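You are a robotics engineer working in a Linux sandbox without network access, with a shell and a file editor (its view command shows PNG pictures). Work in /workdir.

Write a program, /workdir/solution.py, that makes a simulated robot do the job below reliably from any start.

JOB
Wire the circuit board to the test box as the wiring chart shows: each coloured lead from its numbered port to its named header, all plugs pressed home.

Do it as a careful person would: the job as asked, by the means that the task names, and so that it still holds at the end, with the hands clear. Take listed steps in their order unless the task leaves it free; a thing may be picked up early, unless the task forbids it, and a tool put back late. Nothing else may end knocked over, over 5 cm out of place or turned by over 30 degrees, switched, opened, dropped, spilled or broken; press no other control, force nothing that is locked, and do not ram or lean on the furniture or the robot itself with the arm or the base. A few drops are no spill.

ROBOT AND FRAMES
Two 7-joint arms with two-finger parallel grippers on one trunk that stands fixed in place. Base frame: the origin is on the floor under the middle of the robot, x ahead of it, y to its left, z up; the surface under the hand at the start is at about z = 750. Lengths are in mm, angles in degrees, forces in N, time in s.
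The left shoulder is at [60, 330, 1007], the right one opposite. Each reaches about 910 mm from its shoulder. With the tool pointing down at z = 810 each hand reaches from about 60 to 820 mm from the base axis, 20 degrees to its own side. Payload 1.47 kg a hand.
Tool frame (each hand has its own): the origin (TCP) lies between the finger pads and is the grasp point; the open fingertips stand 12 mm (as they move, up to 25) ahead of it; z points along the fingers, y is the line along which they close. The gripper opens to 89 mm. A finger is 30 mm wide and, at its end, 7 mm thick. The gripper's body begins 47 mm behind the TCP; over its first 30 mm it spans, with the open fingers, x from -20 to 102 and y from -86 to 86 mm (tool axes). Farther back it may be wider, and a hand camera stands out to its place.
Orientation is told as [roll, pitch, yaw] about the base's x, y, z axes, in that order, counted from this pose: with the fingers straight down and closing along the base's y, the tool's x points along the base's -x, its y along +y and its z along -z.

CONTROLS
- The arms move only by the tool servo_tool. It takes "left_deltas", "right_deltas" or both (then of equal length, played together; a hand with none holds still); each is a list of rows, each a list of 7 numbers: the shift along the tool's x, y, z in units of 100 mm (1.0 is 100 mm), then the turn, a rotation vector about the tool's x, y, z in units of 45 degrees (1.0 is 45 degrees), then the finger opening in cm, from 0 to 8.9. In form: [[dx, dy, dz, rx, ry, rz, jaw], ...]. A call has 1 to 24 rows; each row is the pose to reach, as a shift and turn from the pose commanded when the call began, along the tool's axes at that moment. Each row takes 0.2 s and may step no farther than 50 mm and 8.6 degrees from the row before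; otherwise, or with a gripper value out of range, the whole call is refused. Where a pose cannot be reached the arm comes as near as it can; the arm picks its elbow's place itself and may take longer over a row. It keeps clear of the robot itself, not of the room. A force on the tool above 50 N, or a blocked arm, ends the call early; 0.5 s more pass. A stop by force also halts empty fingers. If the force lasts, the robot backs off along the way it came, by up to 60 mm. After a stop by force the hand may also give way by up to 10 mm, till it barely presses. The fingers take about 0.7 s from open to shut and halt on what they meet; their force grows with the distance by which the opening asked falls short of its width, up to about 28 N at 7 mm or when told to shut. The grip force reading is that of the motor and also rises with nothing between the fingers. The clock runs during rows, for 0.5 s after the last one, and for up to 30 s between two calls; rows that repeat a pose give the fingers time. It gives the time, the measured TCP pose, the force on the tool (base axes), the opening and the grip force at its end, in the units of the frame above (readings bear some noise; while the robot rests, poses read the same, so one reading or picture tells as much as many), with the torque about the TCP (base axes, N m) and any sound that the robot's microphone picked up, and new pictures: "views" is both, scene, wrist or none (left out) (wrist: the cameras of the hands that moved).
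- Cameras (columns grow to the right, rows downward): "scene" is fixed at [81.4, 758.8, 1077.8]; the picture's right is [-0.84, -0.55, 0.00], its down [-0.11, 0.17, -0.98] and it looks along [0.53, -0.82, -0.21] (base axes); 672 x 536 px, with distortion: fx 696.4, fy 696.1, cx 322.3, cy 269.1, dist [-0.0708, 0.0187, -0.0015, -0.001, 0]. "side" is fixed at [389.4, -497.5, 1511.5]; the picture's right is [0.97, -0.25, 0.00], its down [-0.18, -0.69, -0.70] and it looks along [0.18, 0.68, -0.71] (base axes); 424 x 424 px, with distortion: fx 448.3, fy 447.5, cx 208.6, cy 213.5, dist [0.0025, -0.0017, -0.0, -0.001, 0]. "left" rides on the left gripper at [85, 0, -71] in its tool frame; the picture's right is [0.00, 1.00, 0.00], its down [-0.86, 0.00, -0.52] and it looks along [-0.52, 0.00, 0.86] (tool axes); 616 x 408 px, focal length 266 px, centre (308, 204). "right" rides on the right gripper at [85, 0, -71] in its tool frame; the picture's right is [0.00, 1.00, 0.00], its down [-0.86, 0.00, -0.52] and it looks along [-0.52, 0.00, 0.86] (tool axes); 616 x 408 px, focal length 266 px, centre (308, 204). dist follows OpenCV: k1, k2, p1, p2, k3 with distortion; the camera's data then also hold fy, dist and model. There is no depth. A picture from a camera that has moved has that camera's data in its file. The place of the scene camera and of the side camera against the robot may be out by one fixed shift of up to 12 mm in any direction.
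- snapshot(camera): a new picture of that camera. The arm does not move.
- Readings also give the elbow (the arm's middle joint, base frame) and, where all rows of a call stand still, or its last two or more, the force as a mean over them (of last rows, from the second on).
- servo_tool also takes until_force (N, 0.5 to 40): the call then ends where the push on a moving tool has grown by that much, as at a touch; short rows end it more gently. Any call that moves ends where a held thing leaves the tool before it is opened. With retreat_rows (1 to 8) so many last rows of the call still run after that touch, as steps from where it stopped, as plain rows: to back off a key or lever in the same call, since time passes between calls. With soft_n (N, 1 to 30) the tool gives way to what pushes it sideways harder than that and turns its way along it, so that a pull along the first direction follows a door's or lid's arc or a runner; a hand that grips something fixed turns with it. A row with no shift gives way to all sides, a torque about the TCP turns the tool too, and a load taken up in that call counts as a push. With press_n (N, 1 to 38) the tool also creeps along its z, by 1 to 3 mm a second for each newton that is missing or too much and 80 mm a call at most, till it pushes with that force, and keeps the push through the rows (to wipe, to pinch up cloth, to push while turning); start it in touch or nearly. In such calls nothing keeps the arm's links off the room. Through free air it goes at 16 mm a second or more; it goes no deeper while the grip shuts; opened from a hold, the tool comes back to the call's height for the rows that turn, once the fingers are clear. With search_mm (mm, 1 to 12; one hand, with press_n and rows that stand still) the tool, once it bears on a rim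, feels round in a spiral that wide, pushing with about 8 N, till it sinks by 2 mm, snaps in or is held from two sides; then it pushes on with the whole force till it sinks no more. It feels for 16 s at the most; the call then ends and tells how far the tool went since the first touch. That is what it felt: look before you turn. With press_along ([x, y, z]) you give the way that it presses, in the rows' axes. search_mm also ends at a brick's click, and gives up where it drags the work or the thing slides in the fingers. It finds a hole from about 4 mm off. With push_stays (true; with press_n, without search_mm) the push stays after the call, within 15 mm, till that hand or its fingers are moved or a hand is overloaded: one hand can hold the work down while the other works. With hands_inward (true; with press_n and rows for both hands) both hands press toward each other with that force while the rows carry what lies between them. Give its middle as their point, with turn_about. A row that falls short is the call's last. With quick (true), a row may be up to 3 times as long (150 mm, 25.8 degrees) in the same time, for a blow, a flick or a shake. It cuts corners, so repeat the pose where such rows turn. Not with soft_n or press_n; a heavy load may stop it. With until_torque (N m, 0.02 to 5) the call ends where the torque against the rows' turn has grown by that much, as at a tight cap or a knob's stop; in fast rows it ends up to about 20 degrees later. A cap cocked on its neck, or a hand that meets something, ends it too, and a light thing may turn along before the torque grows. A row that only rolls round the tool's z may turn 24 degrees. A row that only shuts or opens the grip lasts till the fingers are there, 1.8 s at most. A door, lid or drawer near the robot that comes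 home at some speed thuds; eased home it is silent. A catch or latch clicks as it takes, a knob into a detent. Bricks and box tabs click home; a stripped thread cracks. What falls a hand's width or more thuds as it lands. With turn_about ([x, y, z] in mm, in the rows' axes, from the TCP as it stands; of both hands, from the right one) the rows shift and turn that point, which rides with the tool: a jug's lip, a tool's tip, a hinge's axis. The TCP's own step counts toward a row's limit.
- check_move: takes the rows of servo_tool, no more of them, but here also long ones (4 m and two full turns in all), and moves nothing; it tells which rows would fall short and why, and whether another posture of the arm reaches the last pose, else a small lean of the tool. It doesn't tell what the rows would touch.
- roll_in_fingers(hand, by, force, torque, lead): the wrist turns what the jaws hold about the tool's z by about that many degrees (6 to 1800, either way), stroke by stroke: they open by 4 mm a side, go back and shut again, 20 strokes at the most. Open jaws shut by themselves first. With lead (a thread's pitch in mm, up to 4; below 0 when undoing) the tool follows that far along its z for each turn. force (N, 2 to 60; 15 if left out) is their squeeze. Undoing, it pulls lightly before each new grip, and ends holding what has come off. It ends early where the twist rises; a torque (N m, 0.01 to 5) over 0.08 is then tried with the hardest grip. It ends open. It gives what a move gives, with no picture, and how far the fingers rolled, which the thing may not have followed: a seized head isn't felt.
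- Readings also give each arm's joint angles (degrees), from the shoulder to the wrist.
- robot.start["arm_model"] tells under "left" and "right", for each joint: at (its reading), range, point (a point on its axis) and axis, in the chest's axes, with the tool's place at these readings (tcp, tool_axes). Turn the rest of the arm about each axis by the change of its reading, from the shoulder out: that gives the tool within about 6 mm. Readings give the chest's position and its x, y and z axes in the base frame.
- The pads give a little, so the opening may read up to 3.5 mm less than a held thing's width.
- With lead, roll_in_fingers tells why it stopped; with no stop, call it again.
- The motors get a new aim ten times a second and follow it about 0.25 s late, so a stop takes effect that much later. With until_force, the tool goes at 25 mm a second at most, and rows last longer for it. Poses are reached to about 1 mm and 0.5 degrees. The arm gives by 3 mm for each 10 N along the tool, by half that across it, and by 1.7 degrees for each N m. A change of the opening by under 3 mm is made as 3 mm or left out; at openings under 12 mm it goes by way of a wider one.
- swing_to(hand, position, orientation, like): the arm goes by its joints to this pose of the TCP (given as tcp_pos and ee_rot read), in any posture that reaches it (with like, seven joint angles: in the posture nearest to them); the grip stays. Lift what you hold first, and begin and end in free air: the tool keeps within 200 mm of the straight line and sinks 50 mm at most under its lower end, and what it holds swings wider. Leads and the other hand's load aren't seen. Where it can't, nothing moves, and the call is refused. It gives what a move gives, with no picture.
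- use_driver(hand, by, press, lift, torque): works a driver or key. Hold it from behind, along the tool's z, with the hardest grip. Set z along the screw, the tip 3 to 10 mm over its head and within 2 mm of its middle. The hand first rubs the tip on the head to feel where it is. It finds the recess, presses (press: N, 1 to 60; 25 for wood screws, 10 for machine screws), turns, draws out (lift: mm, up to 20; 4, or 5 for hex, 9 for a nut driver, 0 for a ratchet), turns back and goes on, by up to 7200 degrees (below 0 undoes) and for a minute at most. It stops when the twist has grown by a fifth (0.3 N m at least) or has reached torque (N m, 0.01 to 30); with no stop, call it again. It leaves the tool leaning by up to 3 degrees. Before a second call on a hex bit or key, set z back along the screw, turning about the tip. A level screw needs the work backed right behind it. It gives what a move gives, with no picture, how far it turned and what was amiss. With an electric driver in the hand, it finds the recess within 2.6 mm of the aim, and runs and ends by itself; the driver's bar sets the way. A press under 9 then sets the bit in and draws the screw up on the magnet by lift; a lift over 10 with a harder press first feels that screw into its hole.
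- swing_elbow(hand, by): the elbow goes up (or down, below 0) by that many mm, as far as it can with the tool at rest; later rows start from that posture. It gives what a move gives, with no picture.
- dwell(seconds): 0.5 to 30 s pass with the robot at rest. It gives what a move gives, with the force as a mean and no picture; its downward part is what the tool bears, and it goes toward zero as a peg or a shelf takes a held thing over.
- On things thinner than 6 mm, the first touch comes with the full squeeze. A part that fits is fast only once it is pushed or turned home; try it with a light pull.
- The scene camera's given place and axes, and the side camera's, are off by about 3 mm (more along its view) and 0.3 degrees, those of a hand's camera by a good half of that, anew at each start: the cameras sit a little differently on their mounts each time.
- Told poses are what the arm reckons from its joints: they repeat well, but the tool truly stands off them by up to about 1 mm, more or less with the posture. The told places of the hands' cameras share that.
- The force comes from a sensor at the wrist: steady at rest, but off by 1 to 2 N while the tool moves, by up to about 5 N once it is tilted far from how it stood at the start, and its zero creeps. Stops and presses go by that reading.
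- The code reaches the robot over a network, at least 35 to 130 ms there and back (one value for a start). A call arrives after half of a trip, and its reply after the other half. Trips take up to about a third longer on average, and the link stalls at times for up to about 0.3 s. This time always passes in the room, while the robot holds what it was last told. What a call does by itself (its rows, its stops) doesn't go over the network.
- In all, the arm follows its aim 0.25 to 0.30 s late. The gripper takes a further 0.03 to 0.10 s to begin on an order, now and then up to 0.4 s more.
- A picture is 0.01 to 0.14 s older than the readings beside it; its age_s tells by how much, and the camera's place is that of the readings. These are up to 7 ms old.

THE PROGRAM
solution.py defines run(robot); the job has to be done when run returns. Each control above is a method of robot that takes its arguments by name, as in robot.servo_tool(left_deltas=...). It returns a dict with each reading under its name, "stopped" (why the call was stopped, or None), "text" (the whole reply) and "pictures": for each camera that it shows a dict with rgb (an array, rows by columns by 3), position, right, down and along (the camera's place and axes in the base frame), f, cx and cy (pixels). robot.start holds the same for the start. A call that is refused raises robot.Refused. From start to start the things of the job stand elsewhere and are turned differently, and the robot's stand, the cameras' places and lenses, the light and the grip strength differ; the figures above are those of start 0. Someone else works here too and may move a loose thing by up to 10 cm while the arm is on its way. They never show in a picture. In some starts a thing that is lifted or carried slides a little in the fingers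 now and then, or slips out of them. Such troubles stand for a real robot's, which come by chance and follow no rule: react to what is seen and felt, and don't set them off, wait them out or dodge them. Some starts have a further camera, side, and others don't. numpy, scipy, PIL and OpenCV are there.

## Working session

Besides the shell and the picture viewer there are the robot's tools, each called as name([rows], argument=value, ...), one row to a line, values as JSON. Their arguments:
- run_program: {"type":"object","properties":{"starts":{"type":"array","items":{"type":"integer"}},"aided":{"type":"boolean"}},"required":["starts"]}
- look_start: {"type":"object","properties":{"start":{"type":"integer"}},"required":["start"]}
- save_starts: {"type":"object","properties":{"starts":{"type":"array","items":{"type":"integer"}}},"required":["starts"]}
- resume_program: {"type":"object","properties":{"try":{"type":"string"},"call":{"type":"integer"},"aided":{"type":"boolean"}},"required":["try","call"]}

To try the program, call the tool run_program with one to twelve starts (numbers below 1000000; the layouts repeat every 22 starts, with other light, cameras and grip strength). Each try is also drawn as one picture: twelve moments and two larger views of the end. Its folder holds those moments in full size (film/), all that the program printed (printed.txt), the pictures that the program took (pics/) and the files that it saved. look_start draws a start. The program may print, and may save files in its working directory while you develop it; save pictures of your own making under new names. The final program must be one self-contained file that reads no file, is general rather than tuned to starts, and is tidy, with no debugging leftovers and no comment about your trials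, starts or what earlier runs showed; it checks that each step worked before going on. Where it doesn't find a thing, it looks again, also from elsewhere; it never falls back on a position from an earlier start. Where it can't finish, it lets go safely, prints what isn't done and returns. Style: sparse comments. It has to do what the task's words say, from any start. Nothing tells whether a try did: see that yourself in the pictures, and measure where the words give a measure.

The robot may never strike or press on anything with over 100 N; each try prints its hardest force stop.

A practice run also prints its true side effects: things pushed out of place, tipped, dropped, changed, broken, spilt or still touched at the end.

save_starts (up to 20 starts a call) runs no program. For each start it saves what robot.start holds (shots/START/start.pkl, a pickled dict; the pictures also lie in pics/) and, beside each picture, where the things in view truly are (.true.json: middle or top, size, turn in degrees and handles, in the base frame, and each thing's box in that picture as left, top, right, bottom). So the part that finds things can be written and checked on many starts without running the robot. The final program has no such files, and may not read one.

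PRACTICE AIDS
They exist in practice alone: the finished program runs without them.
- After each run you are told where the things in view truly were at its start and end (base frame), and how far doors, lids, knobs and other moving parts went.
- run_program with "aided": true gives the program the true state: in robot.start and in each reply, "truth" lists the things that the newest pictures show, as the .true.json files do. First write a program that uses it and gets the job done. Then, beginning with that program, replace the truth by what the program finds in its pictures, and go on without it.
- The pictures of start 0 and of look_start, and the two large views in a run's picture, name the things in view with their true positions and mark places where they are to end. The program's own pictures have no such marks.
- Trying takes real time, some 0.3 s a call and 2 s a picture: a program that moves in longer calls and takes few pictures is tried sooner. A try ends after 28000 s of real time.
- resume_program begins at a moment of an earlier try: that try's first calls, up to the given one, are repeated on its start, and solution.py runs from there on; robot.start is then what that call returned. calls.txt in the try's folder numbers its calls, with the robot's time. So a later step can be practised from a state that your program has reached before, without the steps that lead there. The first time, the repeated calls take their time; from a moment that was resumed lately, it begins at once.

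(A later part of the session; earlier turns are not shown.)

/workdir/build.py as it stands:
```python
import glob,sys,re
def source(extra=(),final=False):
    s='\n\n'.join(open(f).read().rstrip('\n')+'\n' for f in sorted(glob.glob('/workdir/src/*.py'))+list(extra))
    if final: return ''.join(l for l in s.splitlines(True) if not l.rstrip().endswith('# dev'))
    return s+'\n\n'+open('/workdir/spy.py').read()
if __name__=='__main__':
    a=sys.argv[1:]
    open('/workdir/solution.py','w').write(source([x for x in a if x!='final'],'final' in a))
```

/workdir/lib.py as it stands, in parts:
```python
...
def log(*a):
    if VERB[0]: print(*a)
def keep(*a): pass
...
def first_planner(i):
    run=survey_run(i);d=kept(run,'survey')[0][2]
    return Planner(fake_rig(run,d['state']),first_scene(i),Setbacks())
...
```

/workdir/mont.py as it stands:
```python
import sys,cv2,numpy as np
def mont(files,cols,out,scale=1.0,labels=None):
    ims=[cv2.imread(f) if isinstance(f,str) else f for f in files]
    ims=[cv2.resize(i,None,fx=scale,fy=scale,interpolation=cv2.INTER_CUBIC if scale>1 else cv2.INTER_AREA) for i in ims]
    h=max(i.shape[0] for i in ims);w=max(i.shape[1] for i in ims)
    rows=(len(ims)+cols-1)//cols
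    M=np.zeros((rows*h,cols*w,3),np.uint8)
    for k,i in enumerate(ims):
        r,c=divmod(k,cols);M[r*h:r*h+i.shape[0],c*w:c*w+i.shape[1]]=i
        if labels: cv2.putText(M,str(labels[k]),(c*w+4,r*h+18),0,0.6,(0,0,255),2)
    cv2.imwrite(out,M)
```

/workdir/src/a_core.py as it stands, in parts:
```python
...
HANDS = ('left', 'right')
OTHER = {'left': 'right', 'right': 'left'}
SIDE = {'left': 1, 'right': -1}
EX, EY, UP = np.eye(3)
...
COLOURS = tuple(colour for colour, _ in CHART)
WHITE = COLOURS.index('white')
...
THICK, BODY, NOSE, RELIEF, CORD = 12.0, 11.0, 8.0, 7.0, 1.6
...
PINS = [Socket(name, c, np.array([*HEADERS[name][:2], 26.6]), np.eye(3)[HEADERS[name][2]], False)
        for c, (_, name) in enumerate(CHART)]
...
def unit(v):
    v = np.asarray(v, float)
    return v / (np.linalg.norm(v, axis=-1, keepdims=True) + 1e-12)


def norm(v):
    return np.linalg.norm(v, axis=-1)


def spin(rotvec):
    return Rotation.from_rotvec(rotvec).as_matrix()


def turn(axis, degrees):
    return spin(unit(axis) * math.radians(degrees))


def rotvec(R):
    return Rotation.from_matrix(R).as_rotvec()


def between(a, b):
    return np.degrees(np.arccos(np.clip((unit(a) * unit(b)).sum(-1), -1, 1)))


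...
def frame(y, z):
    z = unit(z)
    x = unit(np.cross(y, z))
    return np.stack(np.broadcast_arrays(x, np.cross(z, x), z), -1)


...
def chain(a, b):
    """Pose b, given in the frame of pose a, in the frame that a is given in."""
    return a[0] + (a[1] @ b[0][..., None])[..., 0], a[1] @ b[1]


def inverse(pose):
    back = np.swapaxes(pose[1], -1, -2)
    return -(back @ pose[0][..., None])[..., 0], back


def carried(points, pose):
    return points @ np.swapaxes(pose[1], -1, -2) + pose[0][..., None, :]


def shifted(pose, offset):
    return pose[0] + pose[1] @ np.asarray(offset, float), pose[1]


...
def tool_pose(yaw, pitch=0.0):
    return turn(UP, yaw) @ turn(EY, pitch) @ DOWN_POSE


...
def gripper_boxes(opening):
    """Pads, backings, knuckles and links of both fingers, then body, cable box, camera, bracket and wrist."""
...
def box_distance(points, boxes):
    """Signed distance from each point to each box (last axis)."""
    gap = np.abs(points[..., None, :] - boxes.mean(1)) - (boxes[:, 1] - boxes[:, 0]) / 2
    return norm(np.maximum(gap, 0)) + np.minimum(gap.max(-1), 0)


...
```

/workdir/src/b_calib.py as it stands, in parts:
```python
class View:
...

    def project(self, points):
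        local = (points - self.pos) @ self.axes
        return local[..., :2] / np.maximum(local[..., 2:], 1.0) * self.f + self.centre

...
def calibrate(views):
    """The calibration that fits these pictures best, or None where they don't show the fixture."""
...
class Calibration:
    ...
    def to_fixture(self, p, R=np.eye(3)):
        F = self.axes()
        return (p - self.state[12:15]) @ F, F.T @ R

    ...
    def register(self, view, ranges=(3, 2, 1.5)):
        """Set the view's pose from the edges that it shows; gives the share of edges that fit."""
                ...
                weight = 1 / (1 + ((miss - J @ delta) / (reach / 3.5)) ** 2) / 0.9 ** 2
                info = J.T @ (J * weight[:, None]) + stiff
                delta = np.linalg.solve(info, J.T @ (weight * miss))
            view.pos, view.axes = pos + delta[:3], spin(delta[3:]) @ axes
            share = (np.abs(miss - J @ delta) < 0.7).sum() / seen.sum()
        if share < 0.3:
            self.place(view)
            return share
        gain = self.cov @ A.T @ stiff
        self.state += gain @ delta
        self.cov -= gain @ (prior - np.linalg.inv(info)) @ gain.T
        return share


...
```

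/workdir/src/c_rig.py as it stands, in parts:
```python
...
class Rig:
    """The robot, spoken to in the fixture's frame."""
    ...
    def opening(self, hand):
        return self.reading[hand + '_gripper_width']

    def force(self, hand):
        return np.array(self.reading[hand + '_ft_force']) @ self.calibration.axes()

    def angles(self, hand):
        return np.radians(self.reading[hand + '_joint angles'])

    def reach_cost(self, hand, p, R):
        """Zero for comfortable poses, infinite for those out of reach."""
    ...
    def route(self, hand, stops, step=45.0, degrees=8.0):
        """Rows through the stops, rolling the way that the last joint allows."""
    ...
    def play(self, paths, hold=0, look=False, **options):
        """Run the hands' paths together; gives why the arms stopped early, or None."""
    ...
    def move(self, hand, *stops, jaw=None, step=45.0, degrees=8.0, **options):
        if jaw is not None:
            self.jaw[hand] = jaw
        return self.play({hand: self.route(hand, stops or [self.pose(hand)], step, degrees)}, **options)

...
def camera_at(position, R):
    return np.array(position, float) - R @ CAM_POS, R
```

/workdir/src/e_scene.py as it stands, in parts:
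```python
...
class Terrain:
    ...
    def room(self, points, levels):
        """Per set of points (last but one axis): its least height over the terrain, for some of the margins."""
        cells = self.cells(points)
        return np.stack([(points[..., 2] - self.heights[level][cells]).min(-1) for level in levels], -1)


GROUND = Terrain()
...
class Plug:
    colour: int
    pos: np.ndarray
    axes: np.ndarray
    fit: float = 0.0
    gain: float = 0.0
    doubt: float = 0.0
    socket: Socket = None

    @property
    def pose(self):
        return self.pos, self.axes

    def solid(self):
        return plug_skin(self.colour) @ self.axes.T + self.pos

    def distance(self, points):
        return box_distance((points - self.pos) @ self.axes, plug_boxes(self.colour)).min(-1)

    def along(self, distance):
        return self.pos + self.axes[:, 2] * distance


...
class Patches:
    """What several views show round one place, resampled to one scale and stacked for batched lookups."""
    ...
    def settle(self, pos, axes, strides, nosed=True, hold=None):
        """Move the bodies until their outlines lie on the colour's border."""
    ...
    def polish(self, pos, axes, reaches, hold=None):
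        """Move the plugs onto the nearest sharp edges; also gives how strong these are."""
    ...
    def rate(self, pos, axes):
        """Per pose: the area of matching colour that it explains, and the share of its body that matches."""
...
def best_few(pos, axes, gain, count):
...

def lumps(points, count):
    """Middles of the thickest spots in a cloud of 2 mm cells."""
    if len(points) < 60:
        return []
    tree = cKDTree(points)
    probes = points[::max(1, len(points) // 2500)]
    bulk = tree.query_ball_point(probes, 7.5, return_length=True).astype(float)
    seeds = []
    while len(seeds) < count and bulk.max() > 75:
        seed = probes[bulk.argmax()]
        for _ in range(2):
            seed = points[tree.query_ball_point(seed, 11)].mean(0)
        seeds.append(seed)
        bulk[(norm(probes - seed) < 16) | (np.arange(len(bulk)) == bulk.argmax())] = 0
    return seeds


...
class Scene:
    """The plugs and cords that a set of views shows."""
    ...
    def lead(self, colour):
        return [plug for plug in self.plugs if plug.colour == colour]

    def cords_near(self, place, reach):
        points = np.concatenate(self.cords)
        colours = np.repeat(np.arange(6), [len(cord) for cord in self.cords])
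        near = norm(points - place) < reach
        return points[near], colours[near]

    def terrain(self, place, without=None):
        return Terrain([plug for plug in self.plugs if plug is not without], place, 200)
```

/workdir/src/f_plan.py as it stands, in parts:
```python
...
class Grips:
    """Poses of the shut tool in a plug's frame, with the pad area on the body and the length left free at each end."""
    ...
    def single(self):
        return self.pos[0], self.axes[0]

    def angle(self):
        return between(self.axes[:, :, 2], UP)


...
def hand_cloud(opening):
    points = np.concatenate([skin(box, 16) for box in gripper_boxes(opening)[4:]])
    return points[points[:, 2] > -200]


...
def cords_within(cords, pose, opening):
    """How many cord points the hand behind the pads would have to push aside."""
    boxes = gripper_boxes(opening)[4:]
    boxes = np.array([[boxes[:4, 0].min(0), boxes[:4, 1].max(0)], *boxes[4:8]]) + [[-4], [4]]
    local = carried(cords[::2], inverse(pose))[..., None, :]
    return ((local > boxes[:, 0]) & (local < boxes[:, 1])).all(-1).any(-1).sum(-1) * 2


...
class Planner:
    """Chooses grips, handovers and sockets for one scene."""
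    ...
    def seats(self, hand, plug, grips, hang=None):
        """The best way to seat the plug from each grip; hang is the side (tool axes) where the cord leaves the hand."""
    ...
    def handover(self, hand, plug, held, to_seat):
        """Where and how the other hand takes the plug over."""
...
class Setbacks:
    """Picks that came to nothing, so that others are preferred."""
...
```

```bash
cd /workdir; export OMP_NUM_THREADS=1 OPENBLAS_NUM_THREADS=1
python - <<'E'
s=open('src/b_calib.py').read()
s=s.replace('''        gain = self.cov @ A.T @ stiff
''','''        p, R, opening = view.grippers[view.hand]
        view.grippers[view.hand] = (*chain((view.pos, view.axes), chain(inverse((pos, axes)), (p, R))), opening)
        gain = self.cov @ A.T @ stiff
''')
s=s.replace('''    def project(self, points):''','''    @property
    def tool(self):
        return self.grippers[self.hand][:2]

    def project(self, points):''')
open('src/b_calib.py','w').write(s)
s=open('src/e_scene.py').read()
s=s.replace('''def lumps(points, count):''','''def fit_held(views, colour, expected, tool, snug):
    """The pose of a plug in the fingers, near the expected one; snug tells that it lies flat between the pads."""
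    patches = Patches(views, colour, expected[0], scale=2.0)
    if not patches.count:
        return Plug(colour, *expected)
    closing = tool[1][:, 1]
    normal = np.round(closing @ expected[1] * 0.71)
    firm = 12.0 if snug else 0.3

    def hold(pos, axes):
        y, none = closing @ axes, np.zeros((len(pos), 3))
        J = np.concatenate([np.c_[y, none][:, None], np.tile(np.eye(6)[[3, 4, 5, 0, 1, 2, 3, 4, 5]], (len(pos), 1, 1))], 1)
        push = np.c_[(tool[0] - pos) @ closing, np.cross(normal, y) * 12, np.einsum('hi,hij->hj', expected[0] - pos, axes),
                     rotvec(axes.transpose(0, 2, 1) @ expected[1]) * 12]
        return J, np.tile(np.r_[firm / 3, firm * (1 - np.abs(normal)), [0.12] * 6], (len(pos), 1)), push

    tries = np.array(list(itertools.product((0, -7, 7), (0, -7, 7), (0, -0.5, 0.5))))
    pos, axes = expected[0] + tries[:, :2] @ tool[1][:, ::2].T, spin(closing * tries[:, 2:]) @ expected[1]
    pos, axes = patches.settle(pos, axes, (3, 3, 3, 2, 2, 1.5), hold=hold)
    pos, axes = best_few(pos, axes, patches.rate(pos, axes)[0], 5)
    pos, axes = np.concatenate([pos, [expected[0]]]), np.concatenate([axes, [expected[1]]])
    pos, axes, sharpness = patches.polish(pos, axes, (2.4, 2, 1.6, 1.2, 1.2, 0.8), hold)
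    gain, fit = patches.rate(pos, axes)
    gain = (gain + 8 * sharpness) / patches.weights.sum()
    k = (gain - 3 * norm(pos - expected[0]) - 0.6 * between(axes[:, :, 2], expected[1][:, 2])).argmax()
    return Plug(colour, pos[k], axes[k], fit[k], gain[k])


def lumps(points, count):''')
s=s.replace('''    def terrain(self, place, without=None):''','''    def top(self, start, end, without=None):
        """The height of the cords along a way."""
        points = np.concatenate([[[*end[:2], 60]]] + [cord for c, cord in enumerate(self.cords) if c != without])
        near = cKDTree(np.linspace(start[:2], end[:2], 12)).query(points[:, :2])[0] < 60
        return points[near, 2].max()

    def terrain(self, place, without=None):''')
open('src/e_scene.py','w').write(s)
E
cat > src/g_act.py <<'E'
# Camera places for a survey of the left half (x, y, z, pitch, roll); the right half mirrors them.
SURVEY = ((210, 140, 300, 3, 8), (70, 125, 300, 18, 10), (-20, 250, 300, 25, 22), (-170, 130, 270, 42, 10))
CORD_REACH = 275.0


class Setback(Exception):
    pass


class Job:
    def __init__(self, robot):
        self.robot, self.rig = robot, Rig(robot)
        self.seated, self.setbacks = [], Setbacks()
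        self.scene = self.planner = None

    def look(self, hand):
        view = self.rig.view(hand)
        view.share = self.rig.calibration.register(view)
        return view

    def as_told(self, view, pose):
        """The pose to ask for so that the hand that took this view truly gets to the given one."""
        return chain(self.rig.pose(view.hand), chain(inverse(view.tool), pose))

    def rest(self, hand):
        return self.rig.calibration.to_fixture(np.array([330, SIDE[hand] * 440, 1080.0]), tool_pose(180))

    def go(self, goals, **options):
        """Move empty hands through their stops."""
        stopped = self.rig.play({hand: self.rig.route(hand, stops) for hand, stops in goals.items()}, **options)
        log('go', stopped, *[f'{h[0]} {self.rig.pose(h)[0] - s[-1][0]} {np.degrees(self.rig.angles(h)).round()}' for h, s in goals.items()])  # dev
        return not stopped and all(self.is_at(hand, stops[-1]) for hand, stops in goals.items())

    def is_at(self, hand, pose, within=4):
        p, R = self.rig.pose(hand)
        return norm(p - pose[0]) < within and np.degrees(norm(rotvec(R.T @ pose[1]))) < within

    def find_fixture(self):
        rig = self.rig
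        views = [rig.view(hand) for hand in HANDS]
        rig.jaw = dict.fromkeys(HANDS, 0)
        middle = np.mean([rig.pose(hand)[0][1] for hand in HANDS])
        for x, y, spread in ((420, middle, 190), (480, 0, 300), (380, 250, 200), (380, -250, 200)):
            self.go({hand: [(np.array([x, y + SIDE[hand] * spread, 1060]), tool_pose(180, 38))] for hand in HANDS},
                    hold=1, look=True)
            views = [rig.view(hand) for hand in HANDS] + views[:2]
            calibration = calibrate(views)
            if calibration:
                rig.calibration = calibration
                return True
        return False

    def survey(self):
        rig, views, spare = self.rig, [], []
        rig.jaw = dict.fromkeys(HANDS, 0)
        for x, y, z, pitch, roll in SURVEY:
            goals = {}
            for hand in HANDS:
                pose = camera_at((x, SIDE[hand] * y, z), turn(EX, -SIDE[hand] * roll) @ tool_pose(180, pitch))
                if np.isfinite(rig.reach_cost(hand, *pose)[0]):
                    goals[hand] = [pose]
                elif np.isfinite(rig.reach_cost(OTHER[hand], *pose)[0]):
                    spare.append((OTHER[hand], pose))
            if goals:
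                self.go({hand: self.way(hand, goals.get(hand, [self.rest(hand)])[0]) for hand in HANDS}, hold=1, look=True)
                views += [self.look(hand) for hand in goals]
        for hand, pose in spare[::-1]:
            self.go({hand: [pose], OTHER[hand]: [self.rest(OTHER[hand])]}, hold=1, look=True)
            views.append(self.look(hand))
        self.scene = Scene(views, self.seated)
        self.seated = [plug.socket for plug in self.scene.plugs if plug.socket]
        self.planner = Planner(rig, self.scene, self.setbacks)
        log('survey', np.array([v.share for v in views]), [len(self.scene.lead(c)) for c in range(6)], [s.name for s in self.seated])  # dev
        keep('scene', dict(views=views, state=rig.calibration.state, plugs=self.scene.plugs, cords=self.scene.cords))  # dev

    def way(self, hand, goal):
        """Stops that take an empty hand over the cords to its goal."""
        here = self.rig.pose(hand)
        height = self.scene.top(here[0], goal[0]) + 45 if self.scene else 0
        raised = [(p + unit(UP - R[:, 2]) * (height - p[2]), R) for p, R in (here, goal) if p[2] < height - 15]
        return raised + [goal]

    def carry(self, hand, stops, force=7.0):
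        stopped = self.rig.move(hand, *stops, until_force=force)
        log('carry', stopped, self.rig.pose(hand)[0] - stops[-1][0], self.rig.force(hand), self.rig.opening(hand), np.degrees(self.rig.angles(hand)).round())  # dev
        if stopped or not self.is_at(hand, stops[-1], 8):
            raise Setback(f'the plug could not be carried: {stopped}')

    def transport(self, hand, plug, goal):
        """Carry a held plug over the other cords, as high as its own allows."""
        here, anchor = self.rig.pose(hand), self.planner.anchor(plug)
        height = self.scene.top(here[0], goal[0], plug.colour) + 65
        stops = []
        for p, R in (here, goal):
            if p[2] < height - 15:
                raised = p + unit(UP - 0.5 * R[:, 2]) * (height - p[2])
                slack = max(CORD_REACH, norm(p - anchor)) / norm(raised - anchor)
                stops.append((anchor + (raised - anchor) * min(1, slack), R))
        self.carry(hand, stops + [goal])

    def pick(self, pick):
        """Look again from close by and take the plug; gives the grip."""
        rig, hand, plug = self.rig, pick.hand, pick.plug
        rig.jaw[hand] = pick.opening
        if not self.go({hand: self.way(hand, shifted(pick.pose, -UP * 70)), OTHER[hand]: [self.rest(OTHER[hand])]},
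                       hold=2, look=True):
            raise Setback('the hand did not get to the plug')
        view = self.look(hand)
        near = Patches([view], plug.colour, plug.pos)
        fit = near.rate(plug.pos[None], plug.axes[None])[1][0] if near.count else 0
        pos, axes, _ = Patches(self.scene.views + [view] * 2, plug.colour, plug.pos).polish(
            plug.pos[None], plug.axes[None], (1.6, 1.2, 1.2, 0.8))
        log('  near', view.share, 'arm', view.tool[0] - rig.pose(hand)[0], 'fit', fit, plug.fit, (pos[0] - plug.pos) @ plug.axes, np.degrees(rotvec(plug.axes.T @ axes[0])))  # dev
        keep('near', dict(views=[view], plug=plug))  # dev
        if fit < 0.3 and plug.colour != WHITE:
            raise Setback('the plug has moved')
        goal = self.as_told(view, chain((pos[0], axes[0]), pick.grip.single()))
        rig.move(hand, shifted(goal, -UP * 40))
        stopped = rig.move(hand, goal, until_force=6.0)
        short = (goal[0] - rig.pose(hand)[0]) @ goal[1]
        grip = Grips(plug.colour, *shifted(pick.grip.single(), -short))
        log('  down', stopped, short, rig.force(hand), grip.area)  # dev
        if grip.area[0] < 30:
            raise Setback('something lies under the fingers')
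        rig.move(hand, jaw=0, hold=2, look=True)
        log('  shut', rig.opening(hand), grip.width, rig.force(hand), rig.reading['stopped'])  # dev
        if not -3.5 < rig.opening(hand) - grip.width[0] < 4.5:
            raise Setback('the fingers missed the plug')
        self.carry(hand, [(rig.pose(hand)[0] + unit(UP - goal[1][:, 2]) * 35, goal[1])])
        return grip

    def measure(self, views, grip):
        """The held plug as these views show it, the first being the holder's, and the grip that this makes."""
        tool = views[0].tool
        expected = chain(tool, inverse(grip.single()))
        snug = abs(self.rig.opening(views[0].hand) - grip.width[0]) < 0.7
        plug = fit_held(views, grip.colour, expected, tool, snug)
        log('  held', np.array([v.share for v in views]), snug, 'fit', plug.fit, plug.gain, (plug.pos - expected[0]) @ tool[1], np.degrees(rotvec(plug.axes @ expected[1].T)) @ tool[1])  # dev
        keep('held', dict(views=views, plug=plug, expected=expected, snug=snug))  # dev
        return plug, Grips(grip.colour, *chain(inverse(plug.pose), tool))

    def hand_over(self, hand, plug, held, to_seat):
        """Let the other hand take the plug; gives its grip."""
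        rig, taker = self.rig, OTHER[hand]
        for _ in range(3):
            plan = self.planner.handover(hand, plug, held, to_seat)
            if not plan:
                raise Setback('the other hand cannot take the plug')
            log('handover', plan.cost, plan.plug[0], plan.plug[1][:, 2], 'entry', plan.entry, 'area', plan.grip.area, plan.grip.angle(), plan.grip.width)  # dev
            self.transport(hand, plug, chain(plan.plug, held.single()))
            rig.jaw[taker] = Planner.TAKE_OPENING
            goal = chain(plan.plug, plan.grip.single())
            if not self.go({taker: [shifted(goal, plan.entry - UP * back) for back in (110, 35)], hand: [rig.pose(hand)]},
                           hold=1, look=True):
                raise Setback('the hands did not meet')
            views = [self.look(hand), self.look(taker)]
            seen, held = self.measure(views, held)
            takes = [(grip.area[0] - between(seen.axes @ grip.axes[0, :, 2], goal[1][:, 2]) * 3, grip)
                     for grip, entry in self.planner.takes(held, to_seat) if (entry == plan.entry).all()
                     and between(grip.axes[0, :, 0], plan.grip.axes[0, :, 0]) < 15]
            if takes:
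                break
            self.go({taker: [shifted(goal, plan.entry - UP * 110), self.rest(taker)]})
        else:
            raise Setback('the plug keeps shifting in the fingers')
        grip = max(takes, key=lambda take: take[0])[1]
        goal = self.as_told(views[1], chain(seen.pose, grip.single()))
        rig.move(taker, shifted(goal, plan.entry))
        stopped = rig.move(taker, goal, until_force=5.0)
        log('  in', stopped, (goal[0] - rig.pose(taker)[0]) @ goal[1], grip.area)  # dev
        if not self.is_at(taker, goal, 3):
            raise Setback('the taking hand was held up')
        rig.move(taker, jaw=0, hold=3, look=True)
        log('  took', rig.opening(taker), grip.width, rig.force(taker), rig.reading['stopped'])  # dev
        if not -2.5 < rig.opening(taker) - grip.width[0] < 4.5:
            raise Setback('the taking hand missed the plug')
        rig.move(hand, jaw=held.width[0] + 16, hold=1)
        back = shifted(rig.pose(hand), -UP * 45)
        stopped = rig.move(hand, back, until_force=6.0)
        log('  off', stopped, rig.opening(taker))  # dev
        self.go({hand: [shifted(back, -UP * 50), self.rest(hand)]})
        return grip

    def watch_pose(self, hand, place):
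        """Where this hand's camera sees a place from the side, clear of the other hand."""
        other = self.rig.pose(OTHER[hand])
        side = self.rig.calibration.axes()[1] * SIDE[hand]
        poses, cost = [], []
        for swing_by, tilt, distance, twist in itertools.product((-20, 0, 20, 40), (45, 60), (170, 230, 320), (90, 0, -90)):
            z = -(turn(UP, SIDE[hand] * swing_by) @ side * math.sin(math.radians(tilt)) + UP * math.cos(math.radians(tilt)))
            R = frame(np.cross(z, UP), z) @ turn(UP, twist)
            poses.append((place - z * distance, R))
            cost.append(distance / 100 + (twist == 0) * 0.5 + abs(z @ other[1][:, 0]) - tilt / 60)
        p, R = (np.array(a) for a in zip(*poses))
        cloud = carried(hand_cloud(0)[::3], (p, R))
        gap = box_distance(carried(cloud.reshape(-1, 3), inverse(other)), gripper_boxes(30)[8:]).reshape(len(p), -1).min(1)
        cost = np.where((gap < 50) | (GROUND.room(cloud, (4,))[:, 0] < 50), np.inf, cost) + self.rig.reach_cost(hand, p, R)
        cords = self.scene.cords_near(place, 400)[0]
        cost += np.sqrt(cords_within(cords, (p + R[:, :, 2] * 40, R), 0)) * 0.5
        cost += norm(rotvec(R @ self.rig.pose(hand)[1].T)) * 0.3
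        return poses[cost.argmin()] if np.isfinite(cost.min()) else None

    def insert(self, hand, plug, grip, seat):
        rig, watcher = self.rig, OTHER[hand]

        def lifted(height):
            return chain((seat.plug.pos + UP * height, seat.plug.axes), grip.single())

        self.transport(hand, plug, lifted(NOSE + 22))
        pose = self.watch_pose(watcher, seat.socket.mouth + UP * 20)
        rig.jaw[watcher] = 0
        if pose:
            self.go({watcher: self.way(watcher, pose), hand: [rig.pose(hand)]}, hold=1, look=True)
        views = [self.look(hand)] + ([self.look(watcher)] if pose else [])
        _, grip = self.measure(views, grip)
        goal = self.as_told(views[0], lifted(0))
        log('  arm', views[0].tool[0] - rig.pose(hand)[0], 'area', grip.area, 'angle', grip.angle())  # dev
        self.press(hand, goal, seat)
        self.seated.append(seat.socket)
        self.let_go(hand, grip.width[0] + 7)

    def press(self, hand, goal, seat):
        rig = self.rig
        p, R = goal
        rig.move(hand, (p + UP * (NOSE + 4), R), step=15, hold=1)
        rig.move(hand, (p, R), until_force=4.0)

    def let_go(self, hand, opening):
        rig = self.rig
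        rig.move(hand, jaw=opening, hold=2)
        stopped = rig.move(hand, shifted(rig.pose(hand), -UP * 60), until_force=6.0, look=True)
        log('  let go', stopped, rig.force(hand))  # dev

    def attempt(self, pick):
        hand, plug = pick.hand, pick.plug
        grip = self.pick(pick)
        for to_seat in {'pass': (True,), 'pass twice': (False, True)}.get(pick.way, ()):
            grip = self.hand_over(hand, plug, grip, to_seat)
            hand = OTHER[hand]
        seat = self.planner.seats(hand, plug, grip, None if pick.way == 'direct' else -EX)[0]
        if not seat.socket:
            raise Setback('the plug cannot be seated from this grip')
        log('seat', hand, seat.socket.name, seat.cost, 'tool', chain(seat.plug.pose, grip.single())[1][:, ::2].T.round(2).tolist())  # dev
        self.insert(hand, plug, grip, seat)
E
cat > x2.py <<'E'
def tell(k):
    g=k.grip;return f"{k.cost:.1f} {k.hand[0]} {COLOURS[k.plug.colour]} {k.plug.pos} {k.way} w{g.width[0]:.0f} o{k.opening:.0f} a{g.area[0]:.0f} r{g.rear[0]:.0f} f{g.front[0]:.0f} ang{g.angle()[0]:.0f} tilt{between(k.pose[1][:,2],-UP):.0f}"
class Exp(Job):
    count=0
    def press(self,hand,goal,seat):
        rig=self.rig;p,R=goal;A=seat.plug.axes
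        def st(n,why=None):
            t=rig.reading['text']
            log('   ',n,(rig.pose(hand)[0]-p)@A*[1,1,-1],'F',rig.force(hand),'w',rig.opening(hand),why,[l for l in t.split('\n') if 'heard' in l or 'search' in l or 'touch' in l])
        rig.move(hand,(p+UP*(NOSE+4),R),step=15,hold=1);st('above')
        self.count+=1
        offs=[(0,0)]
        if self.count<=2: offs=[(0,0),(.8,0),(-.8,0),(1.6,0),(-1.6,0),(2.6,0),(-2.6,0),(0,.8),(0,-.8),(0,1.6),(0,-1.6),(0,2.6),(0,-2.6)]
        best=None
        for o in offs:
            q=p+A[:,:2]@o
            rig.move(hand,(q+UP*(NOSE+2.5),R),hold=1)
            why=rig.move(hand,(q+UP*4,R),until_force=3.0,step=1.5);st(f'probe {o}',why and why[:12])
            z=rig.pose(hand)[0][2]
            s=z+norm(rig.force(hand))*0.3
            if best is None or s<best[0]-0.3: best=(s,q)
            rig.move(hand,(q+UP*(NOSE+2.5),R))
        q=best[1]
        rig.move(hand,(q+UP*(NOSE+2.5),R),hold=1)
        why=rig.move(hand,(q+UP*3,R),until_force=3.0,step=1.5);st('enter',why and why[:12])
        if rig.pose(hand)[0][2]-p[2]>6:
            why=rig.move(hand,hold=1,press_n=10.0,search_mm=4.0,press_along=[float(x) for x in -UP@R]);st('search',why)
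        for k in range(16):
            row=[*map(float,-UP@R*0.012),0,0,0,0]
            rig.reading=self.robot.servo_tool(**{hand+'_deltas':[row]*2});st('push')
            if 'snap' in rig.reading['text'] or 'click' in rig.reading['text'] or rig.force(hand)[2]>32: break
        if self.count==2:
            for k in range(14):
                row=[*map(float,UP@R*0.02),0,0,0,0]
                rig.reading=self.robot.servo_tool(**{hand+'_deltas':[row]*2});st('pull')
                if rig.pose(hand)[0][2]-p[2]>4: break
            why=rig.move(hand,hold=8,press_n=26.0,press_along=[float(x) for x in -UP@R]);st('press',why)
def run(robot):
    job=Exp(robot);job.find_fixture()
    for n in range(4):
        job.survey()
        picks=sorted([k for p in job.scene.plugs if not p.socket for k in job.planner.picks(p) if k.way!='shift'],key=lambda k:k.cost)
        if n>=1:
            done=[s.colour for s in job.seated]
            picks.sort(key=lambda k:k.cost-4*(k.plug.colour in done)-(3 if k.way=='pass' else 0))
        log('PICK',tell(picks[0]))
        try: job.attempt(picks[0])
        except Setback as e:
            log('SETBACK',e);job.setbacks.picks.append(picks[0])
            for h in HANDS: job.let_go(h,45)
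    job.survey()
E
python build.py x2.py; cat > t11.py <<'E'
from lib import *
P=first_planner(13);p=P.scene.lead(0)[1]
k=P.picks(p)[0];print(tell(k));t=time.time()
H=P.handover(k.hand,p,k.grip,True);print(H.cost,H.plug,H.entry,H.grip.area,H.grip.angle(),H.grip.pos,time.time()-t)
for h,g in ((k.hand,k.grip),(OTHER[k.hand],H.grip)): print(h,*chain(H.plug,g.single()))
k=[k for k in P.picks(P.scene.lead(0)[0]) if k.way=='pass twice'][0];print(tell(k));t=time.time()
H=P.handover(k.hand,p,k.grip,False);print(H.cost,H.plug,H.entry,H.grip.area,H.grip.angle(),H.grip.pos,H.grip.rear,time.time()-t)
for h,g in ((k.hand,k.grip),(OTHER[k.hand],H.grip)): print(h,*chain(H.plug,g.single()))
H2=P.handover(OTHER[k.hand],p,H.grip,True);print(H2.cost,H2.plug,H2.entry,H2.grip.area,H2.grip.angle(),H2.grip.pos,time.time()-t)
J=Job.__new__(Job);J.rig=P.rig;J.scene=P.scene;t=time.time();print(J.watch_pose('right',PINS[0].mouth),time.time()-t)
E
python t11.py
```

```text
3.2 l pass w16 o24 a84 r14 f-22 ang90 tilt1
4.112700119063175 (array([-100.,   50.,  150.]), array([[ 0.  , -1.  , -0.  ],
       [-0.77, -0.  ,  0.64],
       [-0.64, -0.  , -0.77]])) [30.  0. -3.] [132.] [10.] [[  4.32   0.   -24.52]] 2.132331132888794
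left [-100.03   77.2   149.32] [[-0.    1.    0.  ]
 [ 0.64  0.   -0.77]
 [-0.77  0.   -0.64]]
right [-99.98  30.93 166.01] [[-0.    1.   -0.  ]
 [ 0.64  0.    0.77]
 [ 0.77  0.   -0.64]]
7.2 l pass twice w16 o29 a88 r-24 f10 ang70 tilt9
3.2048859064818376 (array([-50.,  50., 200.]), array([[ 0.  ,  1.  ,  0.  ],
       [-0.57,  0.  , -0.82],
       [-0.82,  0.  ,  0.57]])) [30.  0. -3.] [96.] [180.] [[ 8.  -0.  27.9]] [14.] 1.871978998184204
left [-50.03  78.43 202.81] [[-0.    1.    0.  ]
 [ 0.57  0.   -0.82]
 [-0.82  0.   -0.57]]
right [-49.97  22.56 209.45] [[-0.    1.   -0.  ]
 [ 0.57  0.    0.82]
 [ 0.82  0.   -0.57]]
6.956553638379006 (array([  0.,   0., 150.]), array([[ 0.87, -0.  , -0.5 ],
       [-0.5 ,  0.  , -0.87],
       [ 0.  ,  1.  ,  0.  ]])) [30.  0. -3.] [176.] [0.] [[  0.   -0.  -24.9]] 4.244438886642456
(array([-29.  , -35.  , 146.81]), array([[-0.94,  0.24,  0.24],
       [ 0.34,  0.66,  0.66],
       [ 0.  ,  0.71, -0.71]])) 0.04815959930419922
```

run_program(starts=[0,3,6,9,13,18], aided=true)

```text
start 0: the program ran to its end; ended at 447 s after 233 calls; force stops 0; side effects: white lead a on the floor; white lead b on the floor; picture: runs/010_start0/film.png
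truly, at the start (base frame, mm): red lead middle [492.0, 146.0, 775.0]; red plug middle [470.0, -2.0, 765.0], turned -130.0 degrees; red plug middle [517.0, 99.0, 784.0], turned 23.0 degrees; blue lead middle [509.0, 228.0, 762.0]; blue plug middle [455.0, 244.0, 761.0], turned -33.0 degrees; blue plug middle [473.0, 104.0, 765.0], turned 134.0 degrees; white lead middle [559.0, 101.0, 793.0]; white plug middle [629.0, 57.0, 784.0], turned 33.0 degrees; white plug middle [509.0, 47.0, 784.0], turned 14.0 degrees; yellow lead middle [533.0, -2.0, 793.0]; yellow plug middle [647.0, -123.0, 761.0], turned -96.0 degrees; yellow plug middle [502.0, 167.0, 784.0], turned -130.0 degrees; green lead middle [549.0, -79.0, 773.0]; green plug middle [437.0, 63.0, 759.0], turned 28.0 degrees; green plug middle [616.0, -45.0, 764.0], turned -35.0 degrees; orange lead middle [674.0, -142.0, 763.0]
truly, at the end (base frame, mm): red lead middle [631.0, 99.0, 814.0]; red plug middle [728.0, 133.0, 821.0], turned -90.0 degrees; red plug middle [619.0, 25.0, 787.0], turned -90.0 degrees; blue lead middle [506.0, 230.0, 762.0]; blue plug middle [453.0, 246.0, 760.0], turned -29.0 degrees; blue plug middle [471.0, 104.0, 765.0], turned 140.0 degrees; white lead middle [307.0, 277.0, 11.0]; white plug middle [278.0, 390.0, 15.0], turned 142.0 degrees; white plug middle [387.0, 254.0, 13.0], turned 125.0 degrees; yellow lead middle [601.0, -23.0, 791.0]; yellow plug middle [647.0, -124.0, 761.0], turned -98.0 degrees; yellow plug middle [620.0, 110.0, 787.0], turned -90.0 degrees; green lead middle [549.0, -79.0, 773.0]; green plug middle [436.0, 63.0, 759.0], turned 27.0 degrees; green plug middle [616.0, -45.0, 764.0], turned -36.0 degrees; orange lead middle [674.0, -142.0, 763.0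]

start 3: the program ran to its end; ended at 431 s after 218 calls; force stops 0; side effects: none; picture: runs/010_start3/film.png
truly, at the start (base frame, mm): red lead middle [571.0, 248.0, 765.0]; red plug middle [759.0, 266.0, 760.0], turned -22.0 degrees; red plug middle [454.0, 227.0, 761.0], turned -24.0 degrees; blue lead middle [597.0, 116.0, 782.0]; blue plug middle [654.0, 0.0, 765.0], turned -141.0 degrees; blue plug middle [528.0, 64.0, 784.0], turned -145.0 degrees; white lead middle [549.0, 157.0, 779.0]; white plug middle [495.0, 44.0, 784.0], turned -92.0 degrees; white plug middle [455.0, 181.0, 762.0], turned 149.0 degrees; yellow lead middle [608.0, 60.0, 776.0]; yellow plug middle [641.0, -38.0, 766.0], turned 9.0 degrees; yellow plug middle [584.0, 200.0, 764.0], turned -116.0 degrees; green lead middle [474.0, 118.0, 793.0]; green plug middle [498.0, 141.0, 784.0], turned -47.0 degrees; green plug middle [578.0, 174.0, 765.0], turned -83.0 degrees; orange lead middle [553.0, 32.0, 790.0]
truly, at the end (base frame, mm): red lead middle [571.0, 248.0, 765.0]; red plug middle [759.0, 266.0, 760.0], turned -22.0 degrees; red plug middle [454.0, 227.0, 761.0], turned -24.0 degrees; blue lead middle [609.0, 102.0, 778.0]; blue plug middle [657.0, 9.0, 766.0], turned -125.0 degrees; blue plug middle [527.0, 55.0, 778.0], turned -149.0 degrees; white lead middle [629.0, 94.0, 795.0]; white plug middle [502.0, 28.0, 776.0], turned -143.0 degrees; white plug middle [736.0, 74.0, 804.0], turned -52.0 degrees; yellow lead middle [569.0, 93.0, 790.0]; yellow plug middle [619.0, 110.0, 787.0], turned -90.0 degrees; yellow plug middle [515.0, 179.0, 768.0], turned -101.0 degrees; green lead middle [440.0, 83.0, 768.0]; green plug middle [522.0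, 124.0, 776.0], turned -90.0 degrees; green plug middle [499.0, 151.0, 776.0], turned -149.0 degrees; orange lead middle [527.0, 2.0, 785.0]

start 6: the program ran to its end; ended at 367 s after 197 calls; force stops 0; side effects: none; picture: runs/010_start6/film.png
truly, at the start (base frame, mm): red lead middle [529.0, 140.0, 788.0]; red plug middle [444.0, 188.0, 756.0], turned 35.0 degrees; red plug middle [558.0, 23.0, 784.0], turned 143.0 degrees; blue lead middle [591.0, 180.0, 775.0]; blue plug middle [572.0, 98.0, 784.0], turned 118.0 degrees; blue plug middle [549.0, 190.0, 766.0], turned -99.0 degrees; white lead middle [526.0, 251.0, 766.0]; white plug middle [489.0, 304.0, 756.0], turned -135.0 degrees; white plug middle [500.0, 183.0, 766.0], turned -14.0 degrees; yellow lead middle [599.0, -91.0, 771.0]; yellow plug middle [655.0, 3.0, 766.0], turned -102.0 degrees; yellow plug middle [645.0, -143.0, 757.0], turned 93.0 degrees; green lead middle [625.0, -146.0, 758.0]; green plug middle [427.0, -99.0, 757.0], turned 106.0 degrees; green plug middle [754.0, -163.0, 756.0], turned 24.0 degrees; orange lead middle [636.0, -80.0, 774.0]
truly, at the end (base frame, mm): red lead middle [525.0, -101.0, 779.0]; red plug middle [419.0, -187.0, 696.0], turned -13.0 degrees; red plug middle [620.0, 24.0, 788.0], turned -90.0 degrees; blue lead middle [593.0, 184.0, 774.0]; blue plug middle [575.0, 100.0, 784.0], turned 118.0 degrees; blue plug middle [549.0, 191.0, 765.0], turned -97.0 degrees; white lead middle [284.0, -441.0, 761.0]; white plug middle [326.0, -454.0, 760.0], turned 84.0 degrees; white plug middle [324.0, -405.0, 757.0], turned 63.0 degrees; yellow lead middle [598.0, -85.0, 770.0]; yellow plug middle [655.0, 3.0, 766.0], turned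 -101.0 degrees; yellow plug middle [645.0, -133.0, 756.0], turned 97.0 degrees; green lead middle [665.0, -113.0, 775.0]; green plug middle [707.0, -106.0, 779.0], turned 14.0 degrees; green plug middle [725.0, -150.0, 756.0], turned 13.0 degrees; orange lead middle [636.0, -81.0, 771.0]

start 9: the program ran to its end; ended at 358 s after 185 calls; force stops 0; side effects: none; picture: runs/010_start9/film.png
truly, at the start (base frame, mm): red lead middle [488.0, -54.0, 770.0]; red plug middle [509.0, -88.0, 764.0], turned 84.0 degrees; red plug middle [471.0, -70.0, 764.0], turned 10.0 degrees; blue lead middle [626.0, 120.0, 789.0]; blue plug middle [636.0, 31.0, 784.0], turned 133.0 degrees; blue plug middle [626.0, 140.0, 768.0], turned 44.0 degrees; white lead middle [600.0, 160.0, 780.0]; white plug middle [744.0, 224.0, 757.0], turned -53.0 degrees; white plug middle [498.0, 72.0, 784.0], turned 90.0 degrees; yellow lead middle [565.0, -16.0, 776.0]; yellow plug middle [608.0, -106.0, 766.0], turned -19.0 degrees; yellow plug middle [510.0, 135.0, 764.0], turned 116.0 degrees; green lead middle [612.0, -200.0, 760.0]; green plug middle [442.0, -170.0, 756.0], turned 48.0 degrees; green plug middle [748.0, -149.0, 765.0], turned -150.0 degrees; orange lead middle [748.0, -19.0, 783.0]
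truly, at the end (base frame, mm): red lead middle [486.0, -55.0, 770.0]; red plug middle [509.0, -88.0, 764.0], turned 84.0 degrees; red plug middle [471.0, -70.0, 764.0], turned 10.0 degrees; blue lead middle [625.0, 108.0, 788.0]; blue plug middle [644.0, 18.0, 774.0], turned 127.0 degrees; blue plug middle [627.0, 131.0, 769.0], turned 48.0 degrees; white lead middle [600.0, 159.0, 784.0]; white plug middle [744.0, 224.0, 756.0], turned -54.0 degrees; white plug middle [506.0, 75.0, 787.0], turned 89.0 degrees; yellow lead middle [565.0, -16.0, 776.0]; yellow plug middle [608.0, -106.0, 765.0], turned -19.0 degrees; yellow plug middle [510.0, 135.0, 764.0], turned 116.0 degrees; green lead middle [576.0, -89.0, 771.0]; green plug middle [474.0, 10.0, 772.0], turned -85.0 degrees; green plug middle [747.0, -152.0, 764.0], turned -157.0 degrees; orange lead middle [743.0, -24.0, 775.0]

start 13: the program ran to its end; ended at 400 s after 195 calls; force stops 0; side effects: none; picture: runs/010_start13/film.png
truly, at the start (base frame, mm): red lead middle [424.0, -68.0, 732.0]; red plug middle [447.0, -36.0, 757.0], turned 60.0 degrees; red plug middle [464.0, -1.0, 773.0], turned -37.0 degrees; blue lead middle [566.0, 243.0, 760.0]; blue plug middle [442.0, 200.0, 756.0], turned 162.0 degrees; blue plug middle [572.0, 134.0, 766.0], turned -144.0 degrees; white lead middle [575.0, 17.0, 772.0]; white plug middle [664.0, 120.0, 765.0], turned -4.0 degrees; white plug middle [601.0, -97.0, 764.0], turned 16.0 degrees; yellow lead middle [478.0, -13.0, 799.0]; yellow plug middle [531.0, 93.0, 784.0], turned -79.0 degrees; yellow plug middle [530.0, -29.0, 784.0], turned -146.0 degrees; green lead middle [602.0, -83.0, 775.0]; green plug middle [543.0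, -88.0, 764.0], turned -102.0 degrees; green plug middle [619.0, 37.0, 784.0], turned -36.0 degrees; orange lead middle [669.0, -30.0, 778.0]
truly, at the end (base frame, mm): red lead middle [518.0, -28.0, 775.0]; red plug middle [453.0, -28.0, 756.0], turned -1.0 degrees; red plug middle [620.0, -25.0, 787.0], turned 89.0 degrees; blue lead middle [514.0, 149.0, 770.0]; blue plug middle [566.0, 129.0, 773.0], turned -75.0 degrees; blue plug middle [598.0, 148.0, 764.0], turned -68.0 degrees; white lead middle [575.0, 17.0, 772.0]; white plug middle [664.0, 120.0, 765.0], turned -4.0 degrees; white plug middle [601.0, -97.0, 765.0], turned 16.0 degrees; yellow lead middle [516.0, -17.0, 790.0]; yellow plug middle [620.0, 60.0, 787.0], turned -90.0 degrees; yellow plug middle [540.0, -35.0, 772.0], turned -166.0 degrees; green lead middle [603.0, -83.0, 775.0]; green plug middle [544.0, -88.0, 764.0], turned -103.0 degrees; green plug middle [620.0, 36.0, 784.0], turned -35.0 degrees; orange lead middle [669.0, -30.0, 777.0]

start 18: the program ran to its end; ended at 471 s after 224 calls; force stops 0; side effects: orange lead is still touched; picture: runs/010_start18/film.png
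truly, at the start (base frame, mm): red lead middle [512.0, 114.0, 773.0]; red plug middle [434.0, 84.0, 756.0], turned -132.0 degrees; red plug middle [518.0, -41.0, 766.0], turned -179.0 degrees; blue lead middle [449.0, 153.0, 774.0]; blue plug middle [477.0, 72.0, 768.0], turned -83.0 degrees; blue plug middle [478.0, 139.0, 769.0], turned 121.0 degrees; white lead middle [562.0, 115.0, 767.0]; white plug middle [657.0, -37.0, 771.0], turned 28.0 degrees; white plug middle [463.0, 288.0, 756.0], turned -55.0 degrees; yellow lead middle [733.0, 26.0, 789.0]; yellow plug middle [632.0, 53.0, 784.0], turned -140.0 degrees; yellow plug middle [754.0, -105.0, 764.0], turned 128.0 degrees; green lead middle [581.0, 64.0, 781.0]; green plug middle [519.0, 181.0, 764.0], turned 96.0 degrees; green plug middle [655.0, 101.0, 774.0], turned 62.0 degrees; orange lead middle [580.0, 70.0, 790.0]
truly, at the end (base frame, mm): red lead middle [504.0, 86.0, 803.0]; red plug middle [447.0, 86.0, 758.0], turned 167.0 degrees; red plug middle [597.0, 27.0, 789.0], turned 19.0 degrees; blue lead middle [447.0, 148.0, 772.0]; blue plug middle [475.0, 67.0, 766.0], turned -75.0 degrees; blue plug middle [477.0, 140.0, 768.0], turned 97.0 degrees; white lead middle [544.0, 80.0, 774.0]; white plug middle [658.0, -48.0, 769.0], turned 53.0 degrees; white plug middle [496.0, 254.0, 764.0], turned -102.0 degrees; yellow lead middle [706.0, 18.0, 788.0]; yellow plug middle [625.0, 62.0, 780.0], turned -126.0 degrees; yellow plug middle [754.0, -105.0, 764.0], turned 128.0 degrees; green lead middle [505.0, 23.0, 775.0]; green plug middle [457.0, -41.0, 762.0], turned -35.0 degrees; green plug middle [650.0, 96.0, 769.0], turned 28.0 degrees; orange lead middle [457.0, 113.0, 848.0]
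```

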